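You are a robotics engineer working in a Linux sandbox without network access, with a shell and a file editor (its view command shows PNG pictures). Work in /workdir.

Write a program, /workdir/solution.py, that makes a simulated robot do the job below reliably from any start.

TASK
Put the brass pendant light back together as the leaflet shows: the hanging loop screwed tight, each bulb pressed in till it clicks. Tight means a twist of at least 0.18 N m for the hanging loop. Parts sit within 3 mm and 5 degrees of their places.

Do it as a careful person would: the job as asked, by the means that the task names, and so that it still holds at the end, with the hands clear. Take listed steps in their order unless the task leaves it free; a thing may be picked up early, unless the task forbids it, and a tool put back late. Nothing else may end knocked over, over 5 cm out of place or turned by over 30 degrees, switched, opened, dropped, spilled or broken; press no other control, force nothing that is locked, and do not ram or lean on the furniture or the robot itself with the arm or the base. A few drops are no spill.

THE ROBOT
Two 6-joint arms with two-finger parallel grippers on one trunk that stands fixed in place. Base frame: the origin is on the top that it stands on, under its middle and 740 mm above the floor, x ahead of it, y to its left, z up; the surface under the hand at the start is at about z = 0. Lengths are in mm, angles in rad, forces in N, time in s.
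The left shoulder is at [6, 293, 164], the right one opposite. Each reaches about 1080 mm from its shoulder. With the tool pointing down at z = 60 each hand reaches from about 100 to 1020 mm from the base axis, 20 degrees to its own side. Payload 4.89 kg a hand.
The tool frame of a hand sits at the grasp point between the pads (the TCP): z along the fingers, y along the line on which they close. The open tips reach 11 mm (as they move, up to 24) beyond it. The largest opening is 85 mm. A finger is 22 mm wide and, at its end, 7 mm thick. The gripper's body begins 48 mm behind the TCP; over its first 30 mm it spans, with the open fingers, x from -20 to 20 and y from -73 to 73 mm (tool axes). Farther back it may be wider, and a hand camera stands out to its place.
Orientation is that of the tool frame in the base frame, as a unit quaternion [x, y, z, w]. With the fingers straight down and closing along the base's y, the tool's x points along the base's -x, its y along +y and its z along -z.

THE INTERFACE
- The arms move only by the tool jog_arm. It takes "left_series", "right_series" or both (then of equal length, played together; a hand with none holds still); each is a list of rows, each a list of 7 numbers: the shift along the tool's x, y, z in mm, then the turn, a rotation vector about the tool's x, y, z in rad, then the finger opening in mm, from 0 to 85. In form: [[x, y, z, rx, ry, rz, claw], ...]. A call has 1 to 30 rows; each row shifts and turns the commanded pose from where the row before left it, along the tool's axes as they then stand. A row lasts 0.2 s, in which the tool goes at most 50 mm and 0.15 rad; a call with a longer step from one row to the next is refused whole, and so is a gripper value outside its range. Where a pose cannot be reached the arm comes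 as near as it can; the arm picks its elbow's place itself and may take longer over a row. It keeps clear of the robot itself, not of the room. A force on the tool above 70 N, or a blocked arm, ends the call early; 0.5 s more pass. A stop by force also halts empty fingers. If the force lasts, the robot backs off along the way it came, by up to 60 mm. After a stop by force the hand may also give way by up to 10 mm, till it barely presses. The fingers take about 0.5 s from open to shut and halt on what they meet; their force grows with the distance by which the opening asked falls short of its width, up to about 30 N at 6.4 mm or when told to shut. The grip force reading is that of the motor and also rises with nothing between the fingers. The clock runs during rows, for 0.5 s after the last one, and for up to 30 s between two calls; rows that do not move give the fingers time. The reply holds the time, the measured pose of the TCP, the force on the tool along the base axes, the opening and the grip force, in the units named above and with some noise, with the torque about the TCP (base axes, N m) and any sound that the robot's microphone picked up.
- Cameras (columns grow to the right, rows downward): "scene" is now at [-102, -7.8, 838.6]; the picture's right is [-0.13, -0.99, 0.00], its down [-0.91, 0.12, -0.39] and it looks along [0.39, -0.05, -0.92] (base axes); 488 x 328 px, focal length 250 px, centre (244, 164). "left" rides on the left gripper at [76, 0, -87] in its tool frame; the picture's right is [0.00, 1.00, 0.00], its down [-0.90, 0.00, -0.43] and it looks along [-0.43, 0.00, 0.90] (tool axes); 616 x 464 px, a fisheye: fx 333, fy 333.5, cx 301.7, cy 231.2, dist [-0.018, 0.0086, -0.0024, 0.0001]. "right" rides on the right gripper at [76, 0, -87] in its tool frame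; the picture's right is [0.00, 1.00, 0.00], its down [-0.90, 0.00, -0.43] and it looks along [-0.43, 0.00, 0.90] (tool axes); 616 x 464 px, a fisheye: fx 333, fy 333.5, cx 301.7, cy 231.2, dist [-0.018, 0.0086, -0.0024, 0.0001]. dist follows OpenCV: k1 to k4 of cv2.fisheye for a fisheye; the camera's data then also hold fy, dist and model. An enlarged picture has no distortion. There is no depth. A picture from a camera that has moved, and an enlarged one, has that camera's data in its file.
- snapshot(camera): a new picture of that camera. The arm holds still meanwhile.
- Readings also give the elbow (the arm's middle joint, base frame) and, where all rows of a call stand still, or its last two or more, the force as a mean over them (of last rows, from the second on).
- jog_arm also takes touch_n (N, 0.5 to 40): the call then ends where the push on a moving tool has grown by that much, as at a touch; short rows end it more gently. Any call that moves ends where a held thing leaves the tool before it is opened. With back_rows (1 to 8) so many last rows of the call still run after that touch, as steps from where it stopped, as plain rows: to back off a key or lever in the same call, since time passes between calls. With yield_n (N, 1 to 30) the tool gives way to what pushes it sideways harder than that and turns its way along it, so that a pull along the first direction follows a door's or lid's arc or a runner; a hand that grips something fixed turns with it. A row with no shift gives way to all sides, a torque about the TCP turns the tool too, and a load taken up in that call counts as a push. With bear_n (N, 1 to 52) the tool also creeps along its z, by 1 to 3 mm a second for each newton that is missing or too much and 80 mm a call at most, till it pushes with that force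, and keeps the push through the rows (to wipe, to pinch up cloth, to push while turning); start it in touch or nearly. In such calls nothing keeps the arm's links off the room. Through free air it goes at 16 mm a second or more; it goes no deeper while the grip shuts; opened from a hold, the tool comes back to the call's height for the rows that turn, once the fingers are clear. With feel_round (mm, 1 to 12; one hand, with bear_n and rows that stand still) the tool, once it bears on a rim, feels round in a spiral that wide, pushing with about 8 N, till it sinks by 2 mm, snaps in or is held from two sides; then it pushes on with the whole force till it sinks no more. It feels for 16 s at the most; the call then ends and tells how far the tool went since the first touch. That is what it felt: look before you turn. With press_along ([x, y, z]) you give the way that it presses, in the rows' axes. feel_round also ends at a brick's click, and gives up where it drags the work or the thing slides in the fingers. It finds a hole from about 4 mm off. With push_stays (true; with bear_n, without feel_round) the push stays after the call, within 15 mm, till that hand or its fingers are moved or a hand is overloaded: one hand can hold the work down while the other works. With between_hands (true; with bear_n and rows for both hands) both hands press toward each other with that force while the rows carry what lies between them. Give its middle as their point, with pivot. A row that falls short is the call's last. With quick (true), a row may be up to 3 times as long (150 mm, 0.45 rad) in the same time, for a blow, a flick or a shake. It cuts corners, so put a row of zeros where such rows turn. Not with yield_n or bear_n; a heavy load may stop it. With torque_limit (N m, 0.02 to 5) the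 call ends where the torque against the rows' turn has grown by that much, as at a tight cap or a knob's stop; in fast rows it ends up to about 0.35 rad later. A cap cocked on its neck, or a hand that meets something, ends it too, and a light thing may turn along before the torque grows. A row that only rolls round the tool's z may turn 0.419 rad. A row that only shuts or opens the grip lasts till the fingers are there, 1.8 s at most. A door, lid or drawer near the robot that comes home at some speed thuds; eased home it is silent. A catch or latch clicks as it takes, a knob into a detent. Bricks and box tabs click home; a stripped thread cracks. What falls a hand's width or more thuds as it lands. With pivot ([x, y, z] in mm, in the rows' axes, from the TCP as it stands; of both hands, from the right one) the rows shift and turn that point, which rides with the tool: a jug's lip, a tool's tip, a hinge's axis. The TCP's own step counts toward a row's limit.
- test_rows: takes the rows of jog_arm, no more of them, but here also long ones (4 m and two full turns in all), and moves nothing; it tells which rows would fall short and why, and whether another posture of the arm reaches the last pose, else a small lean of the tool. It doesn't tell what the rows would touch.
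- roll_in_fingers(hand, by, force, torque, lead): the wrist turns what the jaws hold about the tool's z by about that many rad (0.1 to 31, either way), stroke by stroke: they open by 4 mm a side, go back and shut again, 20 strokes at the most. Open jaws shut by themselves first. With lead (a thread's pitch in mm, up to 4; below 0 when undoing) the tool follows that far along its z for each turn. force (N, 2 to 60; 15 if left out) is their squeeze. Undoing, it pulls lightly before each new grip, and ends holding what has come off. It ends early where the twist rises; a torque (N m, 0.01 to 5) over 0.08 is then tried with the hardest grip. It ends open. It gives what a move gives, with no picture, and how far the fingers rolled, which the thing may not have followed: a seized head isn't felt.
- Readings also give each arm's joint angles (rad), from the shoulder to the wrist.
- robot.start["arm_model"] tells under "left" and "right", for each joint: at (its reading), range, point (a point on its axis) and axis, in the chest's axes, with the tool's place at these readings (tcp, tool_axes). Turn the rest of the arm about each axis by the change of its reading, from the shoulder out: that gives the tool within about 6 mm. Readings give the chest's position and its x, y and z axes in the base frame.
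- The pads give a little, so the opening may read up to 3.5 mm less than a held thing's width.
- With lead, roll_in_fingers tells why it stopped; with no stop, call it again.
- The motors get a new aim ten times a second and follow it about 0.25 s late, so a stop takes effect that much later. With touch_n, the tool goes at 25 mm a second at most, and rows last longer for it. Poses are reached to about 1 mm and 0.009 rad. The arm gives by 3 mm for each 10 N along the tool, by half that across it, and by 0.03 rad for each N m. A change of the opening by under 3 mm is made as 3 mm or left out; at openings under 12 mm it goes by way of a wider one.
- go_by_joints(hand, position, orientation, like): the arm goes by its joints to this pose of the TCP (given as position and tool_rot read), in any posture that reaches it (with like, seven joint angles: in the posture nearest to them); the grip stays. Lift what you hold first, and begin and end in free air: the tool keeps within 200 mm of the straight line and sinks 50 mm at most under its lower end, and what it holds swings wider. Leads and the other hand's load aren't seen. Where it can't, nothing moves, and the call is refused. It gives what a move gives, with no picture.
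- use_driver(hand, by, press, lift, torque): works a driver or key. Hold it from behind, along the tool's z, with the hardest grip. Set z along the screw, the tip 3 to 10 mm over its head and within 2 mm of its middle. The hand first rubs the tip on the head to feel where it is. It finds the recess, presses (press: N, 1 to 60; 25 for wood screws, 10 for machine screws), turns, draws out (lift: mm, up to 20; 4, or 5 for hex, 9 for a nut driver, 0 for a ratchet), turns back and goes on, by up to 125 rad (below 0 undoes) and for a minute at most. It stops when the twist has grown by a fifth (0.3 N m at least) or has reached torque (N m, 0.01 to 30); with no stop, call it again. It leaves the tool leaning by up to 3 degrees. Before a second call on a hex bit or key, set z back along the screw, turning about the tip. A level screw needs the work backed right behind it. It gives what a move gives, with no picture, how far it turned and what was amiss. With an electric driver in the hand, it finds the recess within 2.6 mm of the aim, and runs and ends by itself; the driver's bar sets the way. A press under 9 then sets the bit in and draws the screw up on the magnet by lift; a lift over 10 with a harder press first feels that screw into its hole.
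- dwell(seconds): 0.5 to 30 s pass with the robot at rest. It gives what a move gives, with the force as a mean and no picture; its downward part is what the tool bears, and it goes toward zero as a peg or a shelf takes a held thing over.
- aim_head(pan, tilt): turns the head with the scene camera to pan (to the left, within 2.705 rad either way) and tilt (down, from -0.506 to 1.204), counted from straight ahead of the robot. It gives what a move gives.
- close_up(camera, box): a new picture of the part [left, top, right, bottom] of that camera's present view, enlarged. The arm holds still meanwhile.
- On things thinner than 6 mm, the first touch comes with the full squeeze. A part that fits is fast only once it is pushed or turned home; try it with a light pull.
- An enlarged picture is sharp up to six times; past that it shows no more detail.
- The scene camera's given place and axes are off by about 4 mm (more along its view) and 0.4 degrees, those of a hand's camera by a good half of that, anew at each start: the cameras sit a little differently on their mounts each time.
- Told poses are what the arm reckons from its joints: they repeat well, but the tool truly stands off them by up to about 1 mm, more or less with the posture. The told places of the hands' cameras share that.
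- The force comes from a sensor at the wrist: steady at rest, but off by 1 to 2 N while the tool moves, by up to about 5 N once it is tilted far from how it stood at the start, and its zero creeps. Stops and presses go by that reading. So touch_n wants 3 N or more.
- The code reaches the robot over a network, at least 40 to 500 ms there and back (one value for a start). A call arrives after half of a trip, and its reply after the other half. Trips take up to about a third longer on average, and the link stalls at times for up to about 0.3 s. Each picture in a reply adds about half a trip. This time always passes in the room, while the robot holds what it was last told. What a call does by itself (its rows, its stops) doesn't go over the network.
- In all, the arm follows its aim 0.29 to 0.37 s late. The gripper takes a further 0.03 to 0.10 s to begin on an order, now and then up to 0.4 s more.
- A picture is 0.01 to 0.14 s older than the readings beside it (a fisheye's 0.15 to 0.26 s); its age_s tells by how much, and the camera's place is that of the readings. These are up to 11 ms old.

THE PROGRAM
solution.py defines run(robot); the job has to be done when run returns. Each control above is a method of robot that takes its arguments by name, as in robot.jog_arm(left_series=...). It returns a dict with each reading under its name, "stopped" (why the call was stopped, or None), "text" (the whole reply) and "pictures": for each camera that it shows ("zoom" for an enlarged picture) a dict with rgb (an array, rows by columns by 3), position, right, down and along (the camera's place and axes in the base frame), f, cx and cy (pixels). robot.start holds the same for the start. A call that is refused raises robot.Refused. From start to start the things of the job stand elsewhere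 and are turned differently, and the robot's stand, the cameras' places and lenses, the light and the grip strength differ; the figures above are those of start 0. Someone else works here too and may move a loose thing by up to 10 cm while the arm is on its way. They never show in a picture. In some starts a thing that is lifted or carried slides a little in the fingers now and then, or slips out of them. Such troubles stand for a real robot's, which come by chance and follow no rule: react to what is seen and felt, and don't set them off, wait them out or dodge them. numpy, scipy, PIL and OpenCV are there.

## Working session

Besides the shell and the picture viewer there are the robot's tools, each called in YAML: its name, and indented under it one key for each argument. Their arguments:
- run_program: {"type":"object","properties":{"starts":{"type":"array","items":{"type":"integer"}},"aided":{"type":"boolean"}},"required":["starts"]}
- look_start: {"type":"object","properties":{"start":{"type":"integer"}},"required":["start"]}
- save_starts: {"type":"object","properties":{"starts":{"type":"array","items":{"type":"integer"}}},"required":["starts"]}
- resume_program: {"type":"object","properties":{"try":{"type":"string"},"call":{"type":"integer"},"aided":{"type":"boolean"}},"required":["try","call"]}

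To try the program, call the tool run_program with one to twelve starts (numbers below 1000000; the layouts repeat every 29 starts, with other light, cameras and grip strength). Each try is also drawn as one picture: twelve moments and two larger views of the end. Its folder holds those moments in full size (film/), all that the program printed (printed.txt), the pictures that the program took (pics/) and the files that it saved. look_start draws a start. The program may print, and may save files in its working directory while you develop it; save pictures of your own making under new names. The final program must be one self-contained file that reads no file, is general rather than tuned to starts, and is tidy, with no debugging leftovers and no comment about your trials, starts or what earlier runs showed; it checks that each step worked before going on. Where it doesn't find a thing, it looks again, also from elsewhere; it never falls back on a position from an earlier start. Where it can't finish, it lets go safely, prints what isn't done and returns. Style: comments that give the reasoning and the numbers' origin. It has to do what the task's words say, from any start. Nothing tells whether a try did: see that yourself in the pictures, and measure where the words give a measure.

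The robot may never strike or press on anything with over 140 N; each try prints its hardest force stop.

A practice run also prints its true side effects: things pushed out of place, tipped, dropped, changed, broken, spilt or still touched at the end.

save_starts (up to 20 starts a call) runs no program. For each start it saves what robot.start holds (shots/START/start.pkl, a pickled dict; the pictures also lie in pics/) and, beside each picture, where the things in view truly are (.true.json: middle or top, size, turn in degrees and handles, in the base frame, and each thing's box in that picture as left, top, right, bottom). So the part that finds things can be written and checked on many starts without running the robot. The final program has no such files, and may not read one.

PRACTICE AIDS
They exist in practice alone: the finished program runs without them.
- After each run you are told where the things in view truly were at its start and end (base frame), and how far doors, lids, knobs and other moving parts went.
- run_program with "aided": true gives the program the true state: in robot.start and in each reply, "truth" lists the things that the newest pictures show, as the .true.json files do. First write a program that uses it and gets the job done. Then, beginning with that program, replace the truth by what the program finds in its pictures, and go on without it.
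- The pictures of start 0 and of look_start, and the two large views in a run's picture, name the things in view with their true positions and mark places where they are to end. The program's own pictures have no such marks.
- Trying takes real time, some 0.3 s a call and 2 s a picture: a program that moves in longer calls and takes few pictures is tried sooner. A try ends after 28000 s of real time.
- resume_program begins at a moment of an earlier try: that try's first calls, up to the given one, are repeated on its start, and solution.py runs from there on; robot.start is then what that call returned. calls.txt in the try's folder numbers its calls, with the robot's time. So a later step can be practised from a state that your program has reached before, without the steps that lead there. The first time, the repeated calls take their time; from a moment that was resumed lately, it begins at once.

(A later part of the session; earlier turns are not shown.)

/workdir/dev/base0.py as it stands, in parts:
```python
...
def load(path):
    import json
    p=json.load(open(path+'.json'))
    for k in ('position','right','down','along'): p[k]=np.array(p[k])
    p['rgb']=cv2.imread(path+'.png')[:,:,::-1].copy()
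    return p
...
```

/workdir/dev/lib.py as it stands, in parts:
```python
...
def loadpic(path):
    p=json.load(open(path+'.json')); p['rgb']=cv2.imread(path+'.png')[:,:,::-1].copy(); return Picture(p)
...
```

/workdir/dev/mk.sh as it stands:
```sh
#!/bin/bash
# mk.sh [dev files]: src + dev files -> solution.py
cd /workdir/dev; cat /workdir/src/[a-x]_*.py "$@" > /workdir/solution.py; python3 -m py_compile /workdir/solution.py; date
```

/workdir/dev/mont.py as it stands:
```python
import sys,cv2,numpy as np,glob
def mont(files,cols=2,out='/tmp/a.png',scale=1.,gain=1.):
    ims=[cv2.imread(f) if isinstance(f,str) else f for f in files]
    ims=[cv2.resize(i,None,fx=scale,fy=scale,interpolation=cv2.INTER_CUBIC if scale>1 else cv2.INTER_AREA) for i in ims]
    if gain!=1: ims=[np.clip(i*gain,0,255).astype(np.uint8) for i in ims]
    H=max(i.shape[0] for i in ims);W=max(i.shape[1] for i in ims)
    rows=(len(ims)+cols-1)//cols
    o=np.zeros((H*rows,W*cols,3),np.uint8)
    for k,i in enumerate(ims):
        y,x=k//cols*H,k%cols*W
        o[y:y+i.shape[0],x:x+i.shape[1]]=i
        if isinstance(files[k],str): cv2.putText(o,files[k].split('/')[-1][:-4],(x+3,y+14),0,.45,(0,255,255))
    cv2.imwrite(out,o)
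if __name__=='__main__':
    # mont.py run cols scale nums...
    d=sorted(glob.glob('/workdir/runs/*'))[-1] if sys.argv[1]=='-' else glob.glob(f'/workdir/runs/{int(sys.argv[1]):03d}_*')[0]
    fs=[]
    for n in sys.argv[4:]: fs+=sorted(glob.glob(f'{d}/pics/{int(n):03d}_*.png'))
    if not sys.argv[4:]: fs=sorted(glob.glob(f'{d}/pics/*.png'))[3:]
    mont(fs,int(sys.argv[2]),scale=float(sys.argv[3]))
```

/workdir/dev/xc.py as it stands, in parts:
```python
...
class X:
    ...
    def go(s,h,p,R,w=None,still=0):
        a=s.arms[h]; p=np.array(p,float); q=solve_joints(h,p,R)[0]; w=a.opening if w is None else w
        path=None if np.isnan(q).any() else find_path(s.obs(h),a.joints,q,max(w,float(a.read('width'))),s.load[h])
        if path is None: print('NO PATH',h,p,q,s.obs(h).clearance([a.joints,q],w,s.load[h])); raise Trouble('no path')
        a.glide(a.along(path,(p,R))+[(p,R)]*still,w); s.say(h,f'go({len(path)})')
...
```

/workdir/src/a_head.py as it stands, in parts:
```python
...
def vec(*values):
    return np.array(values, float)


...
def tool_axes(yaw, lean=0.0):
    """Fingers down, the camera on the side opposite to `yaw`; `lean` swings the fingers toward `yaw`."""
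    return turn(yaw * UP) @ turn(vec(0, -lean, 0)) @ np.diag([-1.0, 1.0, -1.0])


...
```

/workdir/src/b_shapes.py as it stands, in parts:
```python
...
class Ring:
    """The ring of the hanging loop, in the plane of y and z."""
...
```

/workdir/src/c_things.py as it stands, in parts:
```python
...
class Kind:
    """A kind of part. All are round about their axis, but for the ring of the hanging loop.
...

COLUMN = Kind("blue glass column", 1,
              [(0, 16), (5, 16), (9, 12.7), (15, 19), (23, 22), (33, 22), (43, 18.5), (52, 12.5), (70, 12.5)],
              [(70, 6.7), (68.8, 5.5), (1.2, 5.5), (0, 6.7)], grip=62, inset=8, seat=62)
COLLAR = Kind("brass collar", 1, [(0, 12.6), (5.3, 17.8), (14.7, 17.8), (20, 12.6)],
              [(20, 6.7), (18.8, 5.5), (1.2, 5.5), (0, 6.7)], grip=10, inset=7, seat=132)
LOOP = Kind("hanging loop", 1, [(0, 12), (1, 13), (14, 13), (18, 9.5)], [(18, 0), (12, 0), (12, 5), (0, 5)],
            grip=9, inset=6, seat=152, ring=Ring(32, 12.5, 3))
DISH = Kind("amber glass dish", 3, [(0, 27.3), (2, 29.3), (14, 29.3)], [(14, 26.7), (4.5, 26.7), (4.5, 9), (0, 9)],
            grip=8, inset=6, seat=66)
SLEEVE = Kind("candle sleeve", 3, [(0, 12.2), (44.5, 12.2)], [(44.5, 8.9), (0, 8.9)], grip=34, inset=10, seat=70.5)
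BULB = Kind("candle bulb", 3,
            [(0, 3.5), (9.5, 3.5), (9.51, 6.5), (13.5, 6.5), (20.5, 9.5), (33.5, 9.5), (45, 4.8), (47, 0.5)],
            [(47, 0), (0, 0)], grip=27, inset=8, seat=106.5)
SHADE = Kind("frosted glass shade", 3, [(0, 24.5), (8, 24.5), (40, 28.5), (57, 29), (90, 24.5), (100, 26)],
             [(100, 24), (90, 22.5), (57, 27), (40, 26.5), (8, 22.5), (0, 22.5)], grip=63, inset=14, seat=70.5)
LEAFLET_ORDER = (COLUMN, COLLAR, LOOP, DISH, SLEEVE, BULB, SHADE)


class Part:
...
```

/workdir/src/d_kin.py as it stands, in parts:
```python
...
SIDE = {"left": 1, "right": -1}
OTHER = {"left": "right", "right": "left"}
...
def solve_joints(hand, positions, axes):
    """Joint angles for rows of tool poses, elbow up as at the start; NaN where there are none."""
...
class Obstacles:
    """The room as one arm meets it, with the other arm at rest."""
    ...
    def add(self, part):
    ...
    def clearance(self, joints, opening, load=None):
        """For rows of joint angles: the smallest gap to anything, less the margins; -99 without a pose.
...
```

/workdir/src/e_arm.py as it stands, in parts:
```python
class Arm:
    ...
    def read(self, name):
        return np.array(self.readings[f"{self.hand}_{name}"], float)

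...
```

```bash
cd /workdir; rm -rf src/.git; git init -q . 2>/dev/null; printf 'runs\nshots\npics\nstart0\n__pycache__\n*.pyc\n' > .gitignore; python3 - <<'E'
import re
p='src/c_things.py'; s=open(p).read()
a=s.index('COLUMN = Kind'); b=s.index('LEAFLET_ORDER')
s=s[:a]+'''COLUMN = Kind("blue glass column", 1,
              [(0, 16), (5.5, 16), (7.8, 12.7), (14, 18.9), (22, 21.9), (32, 21.9), (42.5, 17.6), (51, 13), (70, 13)],
              [(70, 6.7), (68.8, 5.5), (1.2, 5.5), (0, 6.7)], grip=62, inset=8, seat=62)
COLLAR = Kind("brass collar", 1, [(0, 13), (5, 18), (15, 18), (20, 13)],
              [(20, 6.7), (18.8, 5.5), (1.2, 5.5), (0, 6.7)], grip=10, inset=7, seat=132)
LOOP = Kind("hanging loop", 1, [(0, 12), (1, 12.9), (14, 12.9), (17, 10)], [(17, 0), (12, 0), (12, 5.9), (0, 5.9)],
            grip=9, inset=6, seat=152, ring=Ring(30.8, 12.7, 2.95))
DISH = Kind("amber glass dish", 3, [(0, 27.2), (2.15, 29.4), (14.2, 29.4)],
            [(14.2, 26.85), (5.45, 25.35), (4.1, 8.95), (0, 8.95)], grip=8, inset=6, seat=66)
SLEEVE = Kind("candle sleeve", 3, [(0, 12.2), (44.5, 12.2)], [(44.5, 9.9), (43.5, 8.95), (1, 8.95), (0, 9.9)],
              grip=34, inset=10, seat=70.5)
BULB = Kind("candle bulb", 3,
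            [(0, 3.6), (9.5, 3.6), (9.55, 6.55), (13.15, 6.55), (20.15, 9.55), (33.05, 9.55), (44.25, 5), (47.15, 0.1)],
            [(47.15, 0), (0, 0)], grip=27, inset=8, seat=106.7)
SHADE = Kind("frosted glass shade", 3,
             [(0, 24.5), (13.8, 24.5), (38.9, 28.85), (58.4, 28.85), (87.3, 24.05), (99.8, 25.85)],
             [(99.8, 23.55), (87.3, 21.75), (58.4, 26.55), (38.9, 26.55), (13.8, 22.2), (0, 22.2)], grip=63, inset=14, seat=70.5)
'''+s[b:]
open(p,'w').write(s)
E
git add -A >/dev/null; git commit -qm wip
python3 - <<'E'
import json,cv2,numpy as np
L=json.load(open('/workdir/layouts.json'))
im=np.full((560,1000,3),255,np.uint8); sc=.7
def P(x,y): return (int(500-y*sc),int(490-x*sc))
col={'amber glass dish':(0,140,255),'candle sleeve':(0,180,180),'frosted glass shade':(150,150,150),'blue glass column':(255,0,0),'brass collar':(0,80,120),'candle bulb':(255,0,255),'hanging loop':(0,0,0)}
for k,v in L.items():
    for t in v:
        if t['name'] in col: cv2.circle(im,P(*t['centre'][:2]),3,col[t['name']],-1)
for y in (420,-420): cv2.circle(im,P(60,y),int(77*sc),(0,0,0))
cv2.circle(im,P(0,0),int(53*sc),(0,0,0))
for x in range(0,701,100): cv2.putText(im,str(x),P(x,700),0,.4,(0,0,0))
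for y in range(-600,601,100): cv2.putText(im,str(y),P(-80,y+10),0,.4,(0,0,0))
cv2.imwrite('/tmp/a.png',im)
E
```

```text
bash: git: command not found
bash: git: command not found
```

View /tmp/a.png

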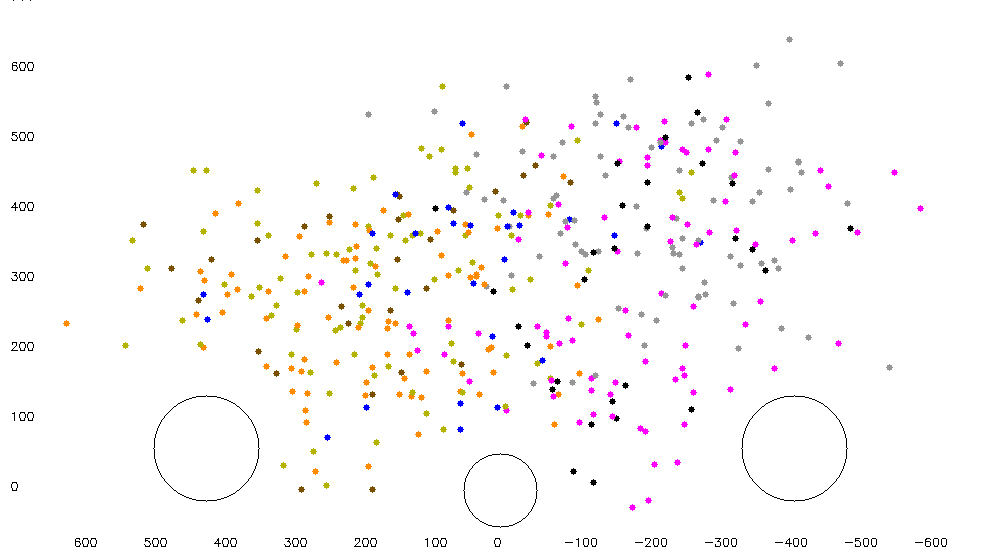

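```bash
cd /workdir; cat > dev/x7.py <<'E'
def run(robot):
    x=X(robot); x.lamp=None; x.leaflet=None; x.p={}; x.say=lambda *a:None
    log=[]
    def view(h,p,yaw,lean,pic=True):
        try: x.go(h,vec(p[0],p[1]*SIDE[h],p[2]),tool_axes(yaw*SIDE[h],lean),85,still=1)
        except Trouble as e: print('trouble',h,p,e); return
        if pic:
            r=robot.snapshot(camera=h); d=r['pictures'][h]
            log.append((h,{k:v for k,v in x.r.items() if k not in('pictures','truth')},d,r.get('truth')))
    for h in ('right','left'): view(h,(390,500,410),0,0)
    for h in ('left','right'):
        view(h,(440,130,410),0,0); view(h,(150,170,410),0,-.12); view(h,(560,300,410),0,-.35)
        if h=='left': view(h,(390,500,410),0,0,False)
    pickle.dump((dict(robot.start),log),open('survey.pkl','wb')); print(x.r['time_s'])
E
python3 - <<'E'
import sys; sys.path.insert(0,'/workdir/dev')
from lib import *
for h in SIDE:
  o=solve_joints(OTHER[h],vec(390,-500*SIDE[h],410),tool_axes(0))[0]
  for p,l in (((390,500,410),0),((440,130,410),0),((150,170,410),-.12),((560,300,410),-.35)):
    q=solve_joints(h,vec(p[0],p[1]*SIDE[h],p[2]),tool_axes(0,l))[0]; print(h,p,q,Obstacles(h,o,None,None,[]).clearance(q,85))
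E
dev/mk.sh xc.py x7.py
```

```text
left (390, 500, 410) [-0.64 -0.41  1.73  1.32  1.57 -0.64] [58.]
left (440, 130, 410) [ 0.37 -0.07  1.47  1.41  1.57  0.37] [58.]
left (150, 170, 410) [ 0.62 -0.56  1.78  1.12  1.5   0.62] [58.]
left (560, 300, 410) [-0.02  0.25  1.07  0.97  1.58 -0.02] [58.]
right (390, 500, 410) [-0.64 -0.41  1.73  1.32  1.57 -0.64] [58.]
right (440, 130, 410) [ 0.37 -0.07  1.47  1.41  1.57  0.37] [58.]
right (150, 170, 410) [ 0.62 -0.56  1.78  1.12  1.5   0.62] [58.]
right (560, 300, 410) [-0.02  0.25  1.07  0.97  1.58 -0.02] [58.]
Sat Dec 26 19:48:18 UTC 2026
```

run_program:
  starts: [0,1,2,3]
  aided: true

```text
start 0: the program ran to its end; ended at 33 s after 17 calls; force stops 0; side effects: none; picture: runs/017_start0/film.png
truly, at the start (base frame, mm): amber glass dish middle [175.0, 182.0, 7.0], turned -167.0 degrees; candle sleeve middle [363.0, 157.0, 22.0], turned 113.0 degrees; frosted glass shade middle [388.0, -252.0, 50.0], turned 69.0 degrees; amber glass dish middle [394.0, -69.0, 7.0], turned -169.0 degrees; candle sleeve middle [160.0, -72.0, 22.0], turned 37.0 degrees; frosted glass shade middle [489.0, -217.0, 50.0], turned 60.0 degrees; amber glass dish middle [370.0, 90.0, 7.0], turned 93.0 degrees; candle sleeve middle [302.0, 313.0, 22.0], turned 0.0 degrees; frosted glass shade middle [251.0, -202.0, 50.0], turned 109.0 degrees; blue glass column middle [363.0, -163.0, 35.0], turned -120.0 degrees; brass collar middle [1.0, 284.0, 10.0], turned -93.0 degrees; candle bulb middle [210.0, -483.0, 10.0], turned -15.0 degrees; candle bulb middle [237.0, -350.0, 10.0], turned 65.0 degrees; candle bulb middle [-25.0, -189.0, 10.0], turned 143.0 degrees; hanging loop middle [314.0, -379.0, 9.0], turned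 -99.0 degrees; leaflet middle [544.0, 154.0, 133.0], turned -91.0 degrees
truly, at the end (base frame, mm): amber glass dish middle [175.0, 182.0, 7.0], turned -167.0 degrees; candle sleeve middle [363.0, 157.0, 22.0], turned 113.0 degrees; frosted glass shade middle [388.0, -252.0, 50.0], turned 69.0 degrees; amber glass dish middle [394.0, -69.0, 7.0], turned -169.0 degrees; candle sleeve middle [160.0, -72.0, 22.0], turned 37.0 degrees; frosted glass shade middle [489.0, -217.0, 50.0], turned 60.0 degrees; amber glass dish middle [370.0, 90.0, 7.0], turned 93.0 degrees; candle sleeve middle [302.0, 313.0, 22.0], turned 0.0 degrees; frosted glass shade middle [251.0, -202.0, 50.0], turned 109.0 degrees; blue glass column middle [363.0, -163.0, 35.0], turned -120.0 degrees; brass collar middle [1.0, 284.0, 10.0], turned -93.0 degrees; candle bulb middle [210.0, -483.0, 10.0], turned -15.0 degrees; candle bulb middle [237.0, -350.0, 10.0], turned 65.0 degrees; candle bulb middle [-25.0, -189.0, 10.0], turned 143.0 degrees; hanging loop middle [314.0, -379.0, 9.0], turned -99.0 degrees
32.2

start 1: the program ran to its end; ended at 25 s after 17 calls; force stops 0; side effects: none; picture: runs/017_start1/film.png
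truly, at the start (base frame, mm): amber glass dish middle [244.0, -140.0, 7.0], turned -117.0 degrees; candle sleeve middle [363.0, 50.0, 22.0], turned 178.0 degrees; frosted glass shade middle [499.0, -309.0, 50.0], turned -29.0 degrees; amber glass dish middle [253.0, 397.0, 7.0], turned 176.0 degrees; candle sleeve middle [363.0, -16.0, 22.0], turned 19.0 degrees; frosted glass shade middle [405.0, -195.0, 50.0], turned 22.0 degrees; amber glass dish middle [328.0, 224.0, 7.0], turned -9.0 degrees; candle sleeve middle [86.0, 81.0, 22.0], turned 144.0 degrees; frosted glass shade middle [218.0, -441.0, 50.0], turned 107.0 degrees; blue glass column middle [282.0, 132.0, 35.0], turned -157.0 degrees; brass collar middle [180.0, 55.0, 10.0], turned 32.0 degrees; candle bulb middle [199.0, 118.0, 10.0], turned -132.0 degrees; candle bulb middle [500.0, -229.0, 10.0], turned 172.0 degrees; hanging loop middle [283.0, 9.0, 9.0], turned -61.0 degrees; leaflet middle [492.0, 292.0, 133.0], turned -90.0 degrees
truly, at the end (base frame, mm): amber glass dish middle [244.0, -140.0, 7.0], turned -117.0 degrees; candle sleeve middle [363.0, 50.0, 22.0], turned 178.0 degrees; frosted glass shade middle [499.0, -309.0, 50.0], turned -29.0 degrees; amber glass dish middle [253.0, 397.0, 7.0], turned 176.0 degrees; candle sleeve middle [363.0, -16.0, 22.0], turned 19.0 degrees; frosted glass shade middle [405.0, -195.0, 50.0], turned 22.0 degrees; amber glass dish middle [328.0, 224.0, 7.0], turned -9.0 degrees; candle sleeve middle [86.0, 81.0, 22.0], turned 144.0 degrees; frosted glass shade middle [218.0, -441.0, 50.0], turned 107.0 degrees; blue glass column middle [282.0, 132.0, 35.0], turned -157.0 degrees; brass collar middle [180.0, 55.0, 10.0], turned 32.0 degrees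; candle bulb middle [199.0, 118.0, 10.0], turned -132.0 degrees; candle bulb middle [500.0, -229.0, 10.0], turned 172.0 degrees; candle bulb middle [-25.0, -337.0, 10.0], turned 34.0 degrees; hanging loop middle [283.0, 9.0, 9.0], turned -61.0 degrees; leaflet middle [492.0, 292.0, 133.0], turned -90.0 degrees
25.1

start 2: the program ran to its end; ended at 28 s after 17 calls; force stops 0; side effects: none; picture: runs/017_start2/film.png
truly, at the start (base frame, mm): amber glass dish middle [305.0, 34.0, 7.0], turned 72.0 degrees; candle sleeve middle [301.0, -43.0, 22.0], turned -59.0 degrees; frosted glass shade middle [317.0, -398.0, 50.0], turned 63.0 degrees; amber glass dish middle [400.0, 167.0, 7.0], turned 2.0 degrees; candle sleeve middle [323.0, 185.0, 22.0], turned -77.0 degrees; frosted glass shade middle [537.0, -144.0, 50.0], turned 74.0 degrees; amber glass dish middle [174.0, 298.0, 7.0], turned -130.0 degrees; candle sleeve middle [432.0, 43.0, 22.0], turned -12.0 degrees; frosted glass shade middle [446.0, -330.0, 50.0], turned 69.0 degrees; blue glass column middle [491.0, -230.0, 35.0], turned 152.0 degrees; brass collar middle [440.0, -101.0, 10.0], turned 69.0 degrees; candle bulb middle [108.0, -134.0, 10.0], turned -85.0 degrees; candle bulb middle [281.0, -230.0, 10.0], turned 116.0 degrees; candle bulb middle [368.0, -511.0, 10.0], turned -11.0 degrees; hanging loop middle [407.0, -175.0, 9.0], turned -139.0 degrees; leaflet middle [599.0, 170.0, 133.0], turned -90.0 degrees
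truly, at the end (base frame, mm): amber glass dish middle [305.0, 34.0, 7.0], turned 72.0 degrees; candle sleeve middle [301.0, -43.0, 22.0], turned -59.0 degrees; frosted glass shade middle [317.0, -398.0, 50.0], turned 63.0 degrees; amber glass dish middle [400.0, 167.0, 7.0], turned 2.0 degrees; candle sleeve middle [323.0, 185.0, 22.0], turned -77.0 degrees; frosted glass shade middle [537.0, -144.0, 50.0], turned 74.0 degrees; amber glass dish middle [174.0, 298.0, 7.0], turned -130.0 degrees; candle sleeve middle [432.0, 43.0, 22.0], turned -12.0 degrees; frosted glass shade middle [446.0, -330.0, 50.0], turned 69.0 degrees; blue glass column middle [491.0, -230.0, 35.0], turned 152.0 degrees; brass collar middle [440.0, -101.0, 10.0], turned 69.0 degrees; candle bulb middle [108.0, -134.0, 10.0], turned -85.0 degrees; candle bulb middle [281.0, -230.0, 10.0], turned 116.0 degrees; candle bulb middle [368.0, -511.0, 10.0], turned -11.0 degrees; hanging loop middle [407.0, -175.0, 9.0], turned -139.0 degrees
27.9

start 3: the program ran to its end; ended at 28 s after 17 calls; force stops 0; side effects: none; picture: runs/017_start3/film.png
truly, at the start (base frame, mm): amber glass dish middle [299.0, 422.0, 7.0], turned 152.0 degrees; candle sleeve middle [229.0, 291.0, 22.0], turned 32.0 degrees; frosted glass shade middle [415.0, 22.0, 50.0], turned -159.0 degrees; amber glass dish middle [169.0, 105.0, 7.0], turned -180.0 degrees; candle sleeve middle [344.0, 215.0, 22.0], turned -4.0 degrees; frosted glass shade middle [421.0, -80.0, 50.0], turned 109.0 degrees; amber glass dish middle [362.0, 287.0, 7.0], turned -60.0 degrees; candle sleeve middle [456.0, 438.0, 22.0], turned -147.0 degrees; frosted glass shade middle [333.0, -329.0, 50.0], turned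 85.0 degrees; blue glass column middle [220.0, 11.0, 35.0], turned 117.0 degrees; brass collar middle [262.0, 226.0, 10.0], turned 130.0 degrees; candle bulb middle [139.0, -276.0, 10.0], turned -116.0 degrees; candle bulb middle [142.0, -130.0, 10.0], turned -130.0 degrees; candle bulb middle [487.0, -260.0, 10.0], turned -8.0 degrees; hanging loop middle [143.0, -75.0, 9.0], turned 64.0 degrees; leaflet middle [596.0, 404.0, 133.0], turned -89.0 degrees
truly, at the end (base frame, mm): amber glass dish middle [299.0, 422.0, 7.0], turned 152.0 degrees; candle sleeve middle [229.0, 291.0, 22.0], turned 32.0 degrees; frosted glass shade middle [415.0, 22.0, 50.0], turned -159.0 degrees; amber glass dish middle [169.0, 105.0, 7.0], turned -180.0 degrees; candle sleeve middle [344.0, 215.0, 22.0], turned -4.0 degrees; frosted glass shade middle [421.0, -80.0, 50.0], turned 109.0 degrees; amber glass dish middle [362.0, 287.0, 7.0], turned -60.0 degrees; candle sleeve middle [456.0, 438.0, 22.0], turned -147.0 degrees; frosted glass shade middle [333.0, -329.0, 50.0], turned 85.0 degrees; blue glass column middle [220.0, 11.0, 35.0], turned 117.0 degrees; brass collar middle [262.0, 226.0, 10.0], turned 130.0 degrees; candle bulb middle [139.0, -276.0, 10.0], turned -116.0 degrees; candle bulb middle [142.0, -130.0, 10.0], turned -130.0 degrees; candle bulb middle [487.0, -260.0, 10.0], turned -8.0 degrees; hanging loop middle [143.0, -75.0, 9.0], turned 64.0 degrees; leaflet middle [596.0, 404.0, 133.0], turned -89.0 degrees
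27.8
```

```bash
cd /workdir; ls runs | tail -5
```

```text
016_start11
017_start0
017_start1
017_start2
017_start3
```

```bash
cd /workdir; python3 - <<'E'
import sys; sys.path.insert(0,'/workdir/dev')
from lib import *
st,log=pickle.load(open('runs/017_start1/survey.pkl','rb'))
mont([l[2]['rgb'][:,:,::-1].copy() for l in log],3,scale=.75)
print(log[0][2].keys(), log[0][3][:1])
E
```

```text
dict_keys(['position', 'right', 'down', 'along', 'f', 'cx', 'cy', 'fy', 'dist', 'model', 'age_s', 'rgb']) [{'name': 'amber glass dish', 'centre': [244.0, -140.0, 7.0], 'size': [58.0, 58.0, 14.0], 'yaw': -117.0, 'tilt': 0, 'foot_top_z': [0.0, 14.0]}]
```

View /tmp/a.png

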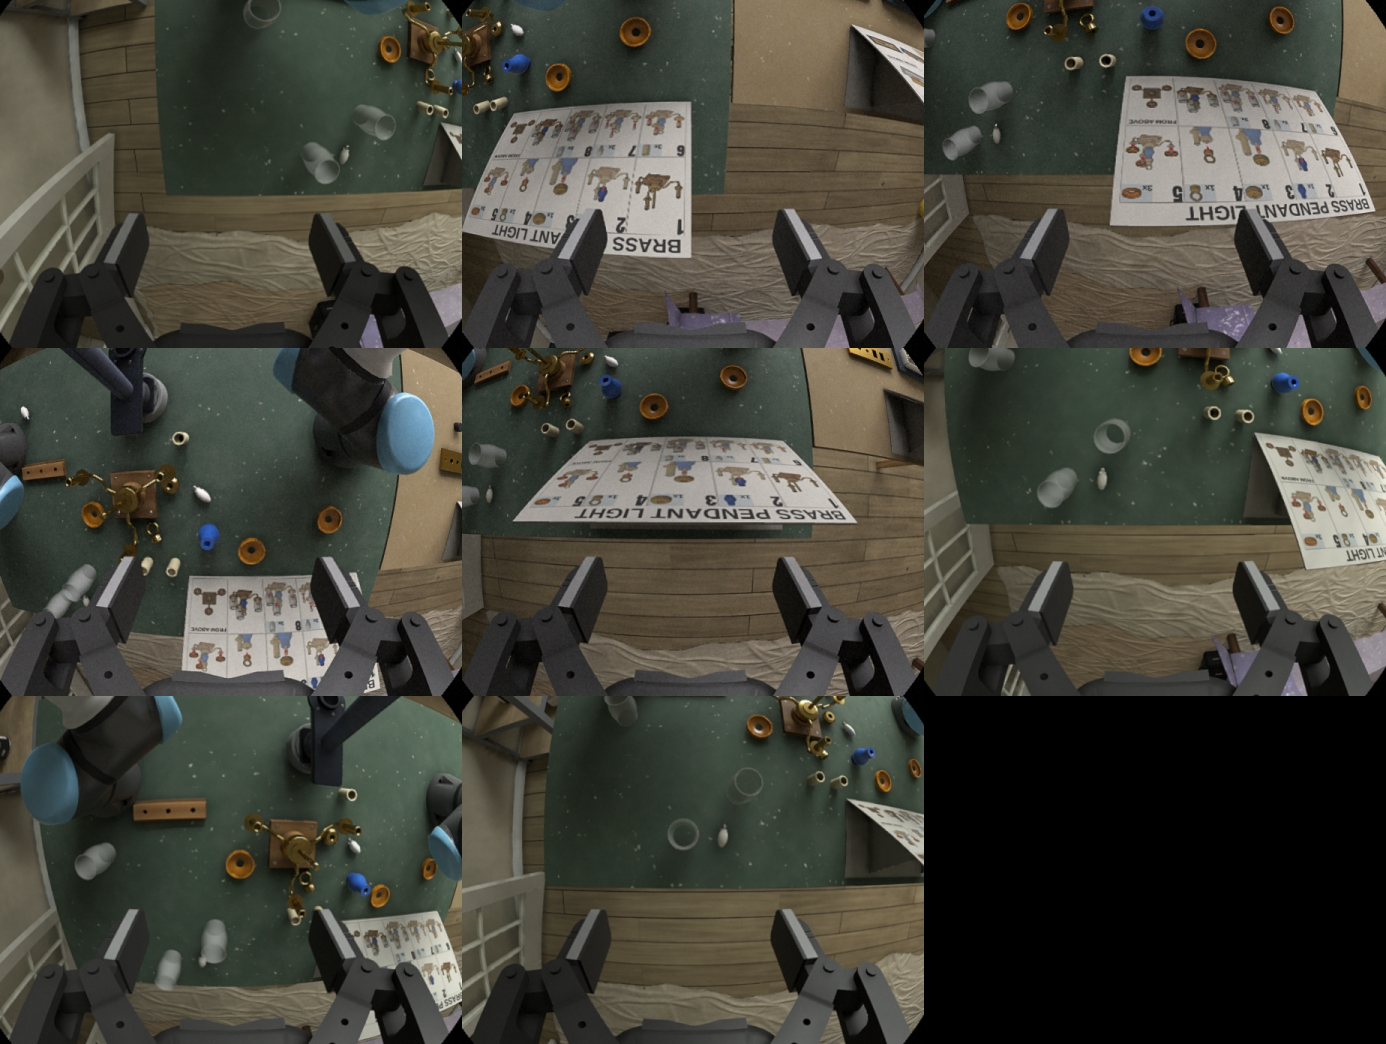

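```bash
cd /workdir; python3 - <<'E'
import sys; sys.path.insert(0,'/workdir/dev')
from lib import *
seen=set()
for f in sorted(glob.glob('runs/0*/pics/*zoom*.png')):
    p=loadpic(f[:-4]); k=(tuple(p.size),round(p.focal[0],-2))
    if k not in seen: seen.add(k); print(f,p.size,p.focal,p.centre)
E
grep -h close_up runs/00[345]*/calls.txt | head -20
```

```text
runs/003_start9/pics/001_zoom.png [488. 328.] [727.4 727.4] [472.1 414.5]
runs/003_start9/pics/002_zoom.png [488. 328.] [1587.3 1587.3] [969.5 775.6]
runs/003_start9/pics/006_zoom.png [488. 328.] [1143.1 1143.1] [215.9 206.2]
runs/003_start9/pics/007_zoom.png [616. 616.] [818.8 818.8] [472.4 311.5]
runs/003_start9/pics/008_zoom.png [616. 616.] [683.6 683.6] [-58.5 311.4]
runs/004_start0/pics/006_zoom.png [488. 328.] [1169.1 1169.1] [215.9 206.2]
runs/005_start0/pics/006_zoom.png [616. 616.] [583.2 583.2] [312.  310.7]
runs/006_start11/pics/021_zoom.png [616. 616.] [1184.5 1184.5] [314.7 507.6]
runs/007_start11/pics/008_zoom.png [616. 616.] [1395.5 1395.5] [311.  438.5]
runs/007_start11/pics/014_zoom.png [616. 616.] [898.8 898.8] [313.5  91.4]
runs/007_start11/pics/017_zoom.png [616. 616.] [1936.5 1936.5] [306.1 326.9]
runs/007_start11/pics/067_zoom.png [616. 616.] [1136.6 1136.6] [306.5 379.7]
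runs/008_start11/pics/007_zoom.png [616. 616.] [1588.4 1588.4] [311.4 158.4]
runs/008_start11/pics/018_zoom.png [616. 616.] [1457.5 1457.5] [ 306.2 1030. ]
runs/008_start11/pics/019_zoom.png [616. 616.] [972.3 972.3] [-348.2 1024.8]
runs/008_start11/pics/023_zoom.png [616. 616.] [1732.1 1732.1] [311.7 710.2]
runs/010_start11/pics/023_zoom.png [616. 616.] [1811.8 1811.8] [318.  704.1]
runs/010_start11/pics/057_zoom.png [616. 616.] [1339.9 1339.9] [315.6 713.4]
runs/015_start11/pics/215_zoom.png [616. 616.] [1950.2 1950.2] [284.7 366.7]
runs/016_start11/pics/330_zoom.png [616. 616.] [544.8 544.8] [317.9 215.1]
1 0.2 s close_up
2 0.7 s close_up
3 1.2 s close_up
4 1.8 s close_up
5 2.2 s close_up
6 2.7 s close_up
7 3.1 s close_up
8 3.6 s close_up
1 0.3 s close_up
2 1.0 s close_up
3 1.7 s close_up
4 2.4 s close_up
5 3.0 s close_up
6 3.7 s close_up
7 4.4 s close_up
8 5.1 s close_up
5 8.1 s close_up
8 12.3 s close_up
11 15.3 s close_up
```

```bash
cd /workdir; python3 - <<'E'
s=open('dev/x7.py').read()
s=s.replace("view(h,(390,500,410),0,0)\n","view(h,(400,500,410),0,-.35)\n").replace("view(h,(440,130,410),0,0); view(h,(150,170,410),0,-.12); view(h,(560,300,410),0,-.35)","view(h,(560,270,410),0,-.35); view(h,(400,90,410),0,-.35); view(h,(170,170,410),0,-.25)").replace("view(h,(390,500,410),0,0,False)","view(h,(400,500,410),0,-.35,False)")
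open('dev/x7.py','w').write(s)
E
dev/mk.sh xc.py x7.py
```

```text
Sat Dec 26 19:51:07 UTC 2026
```

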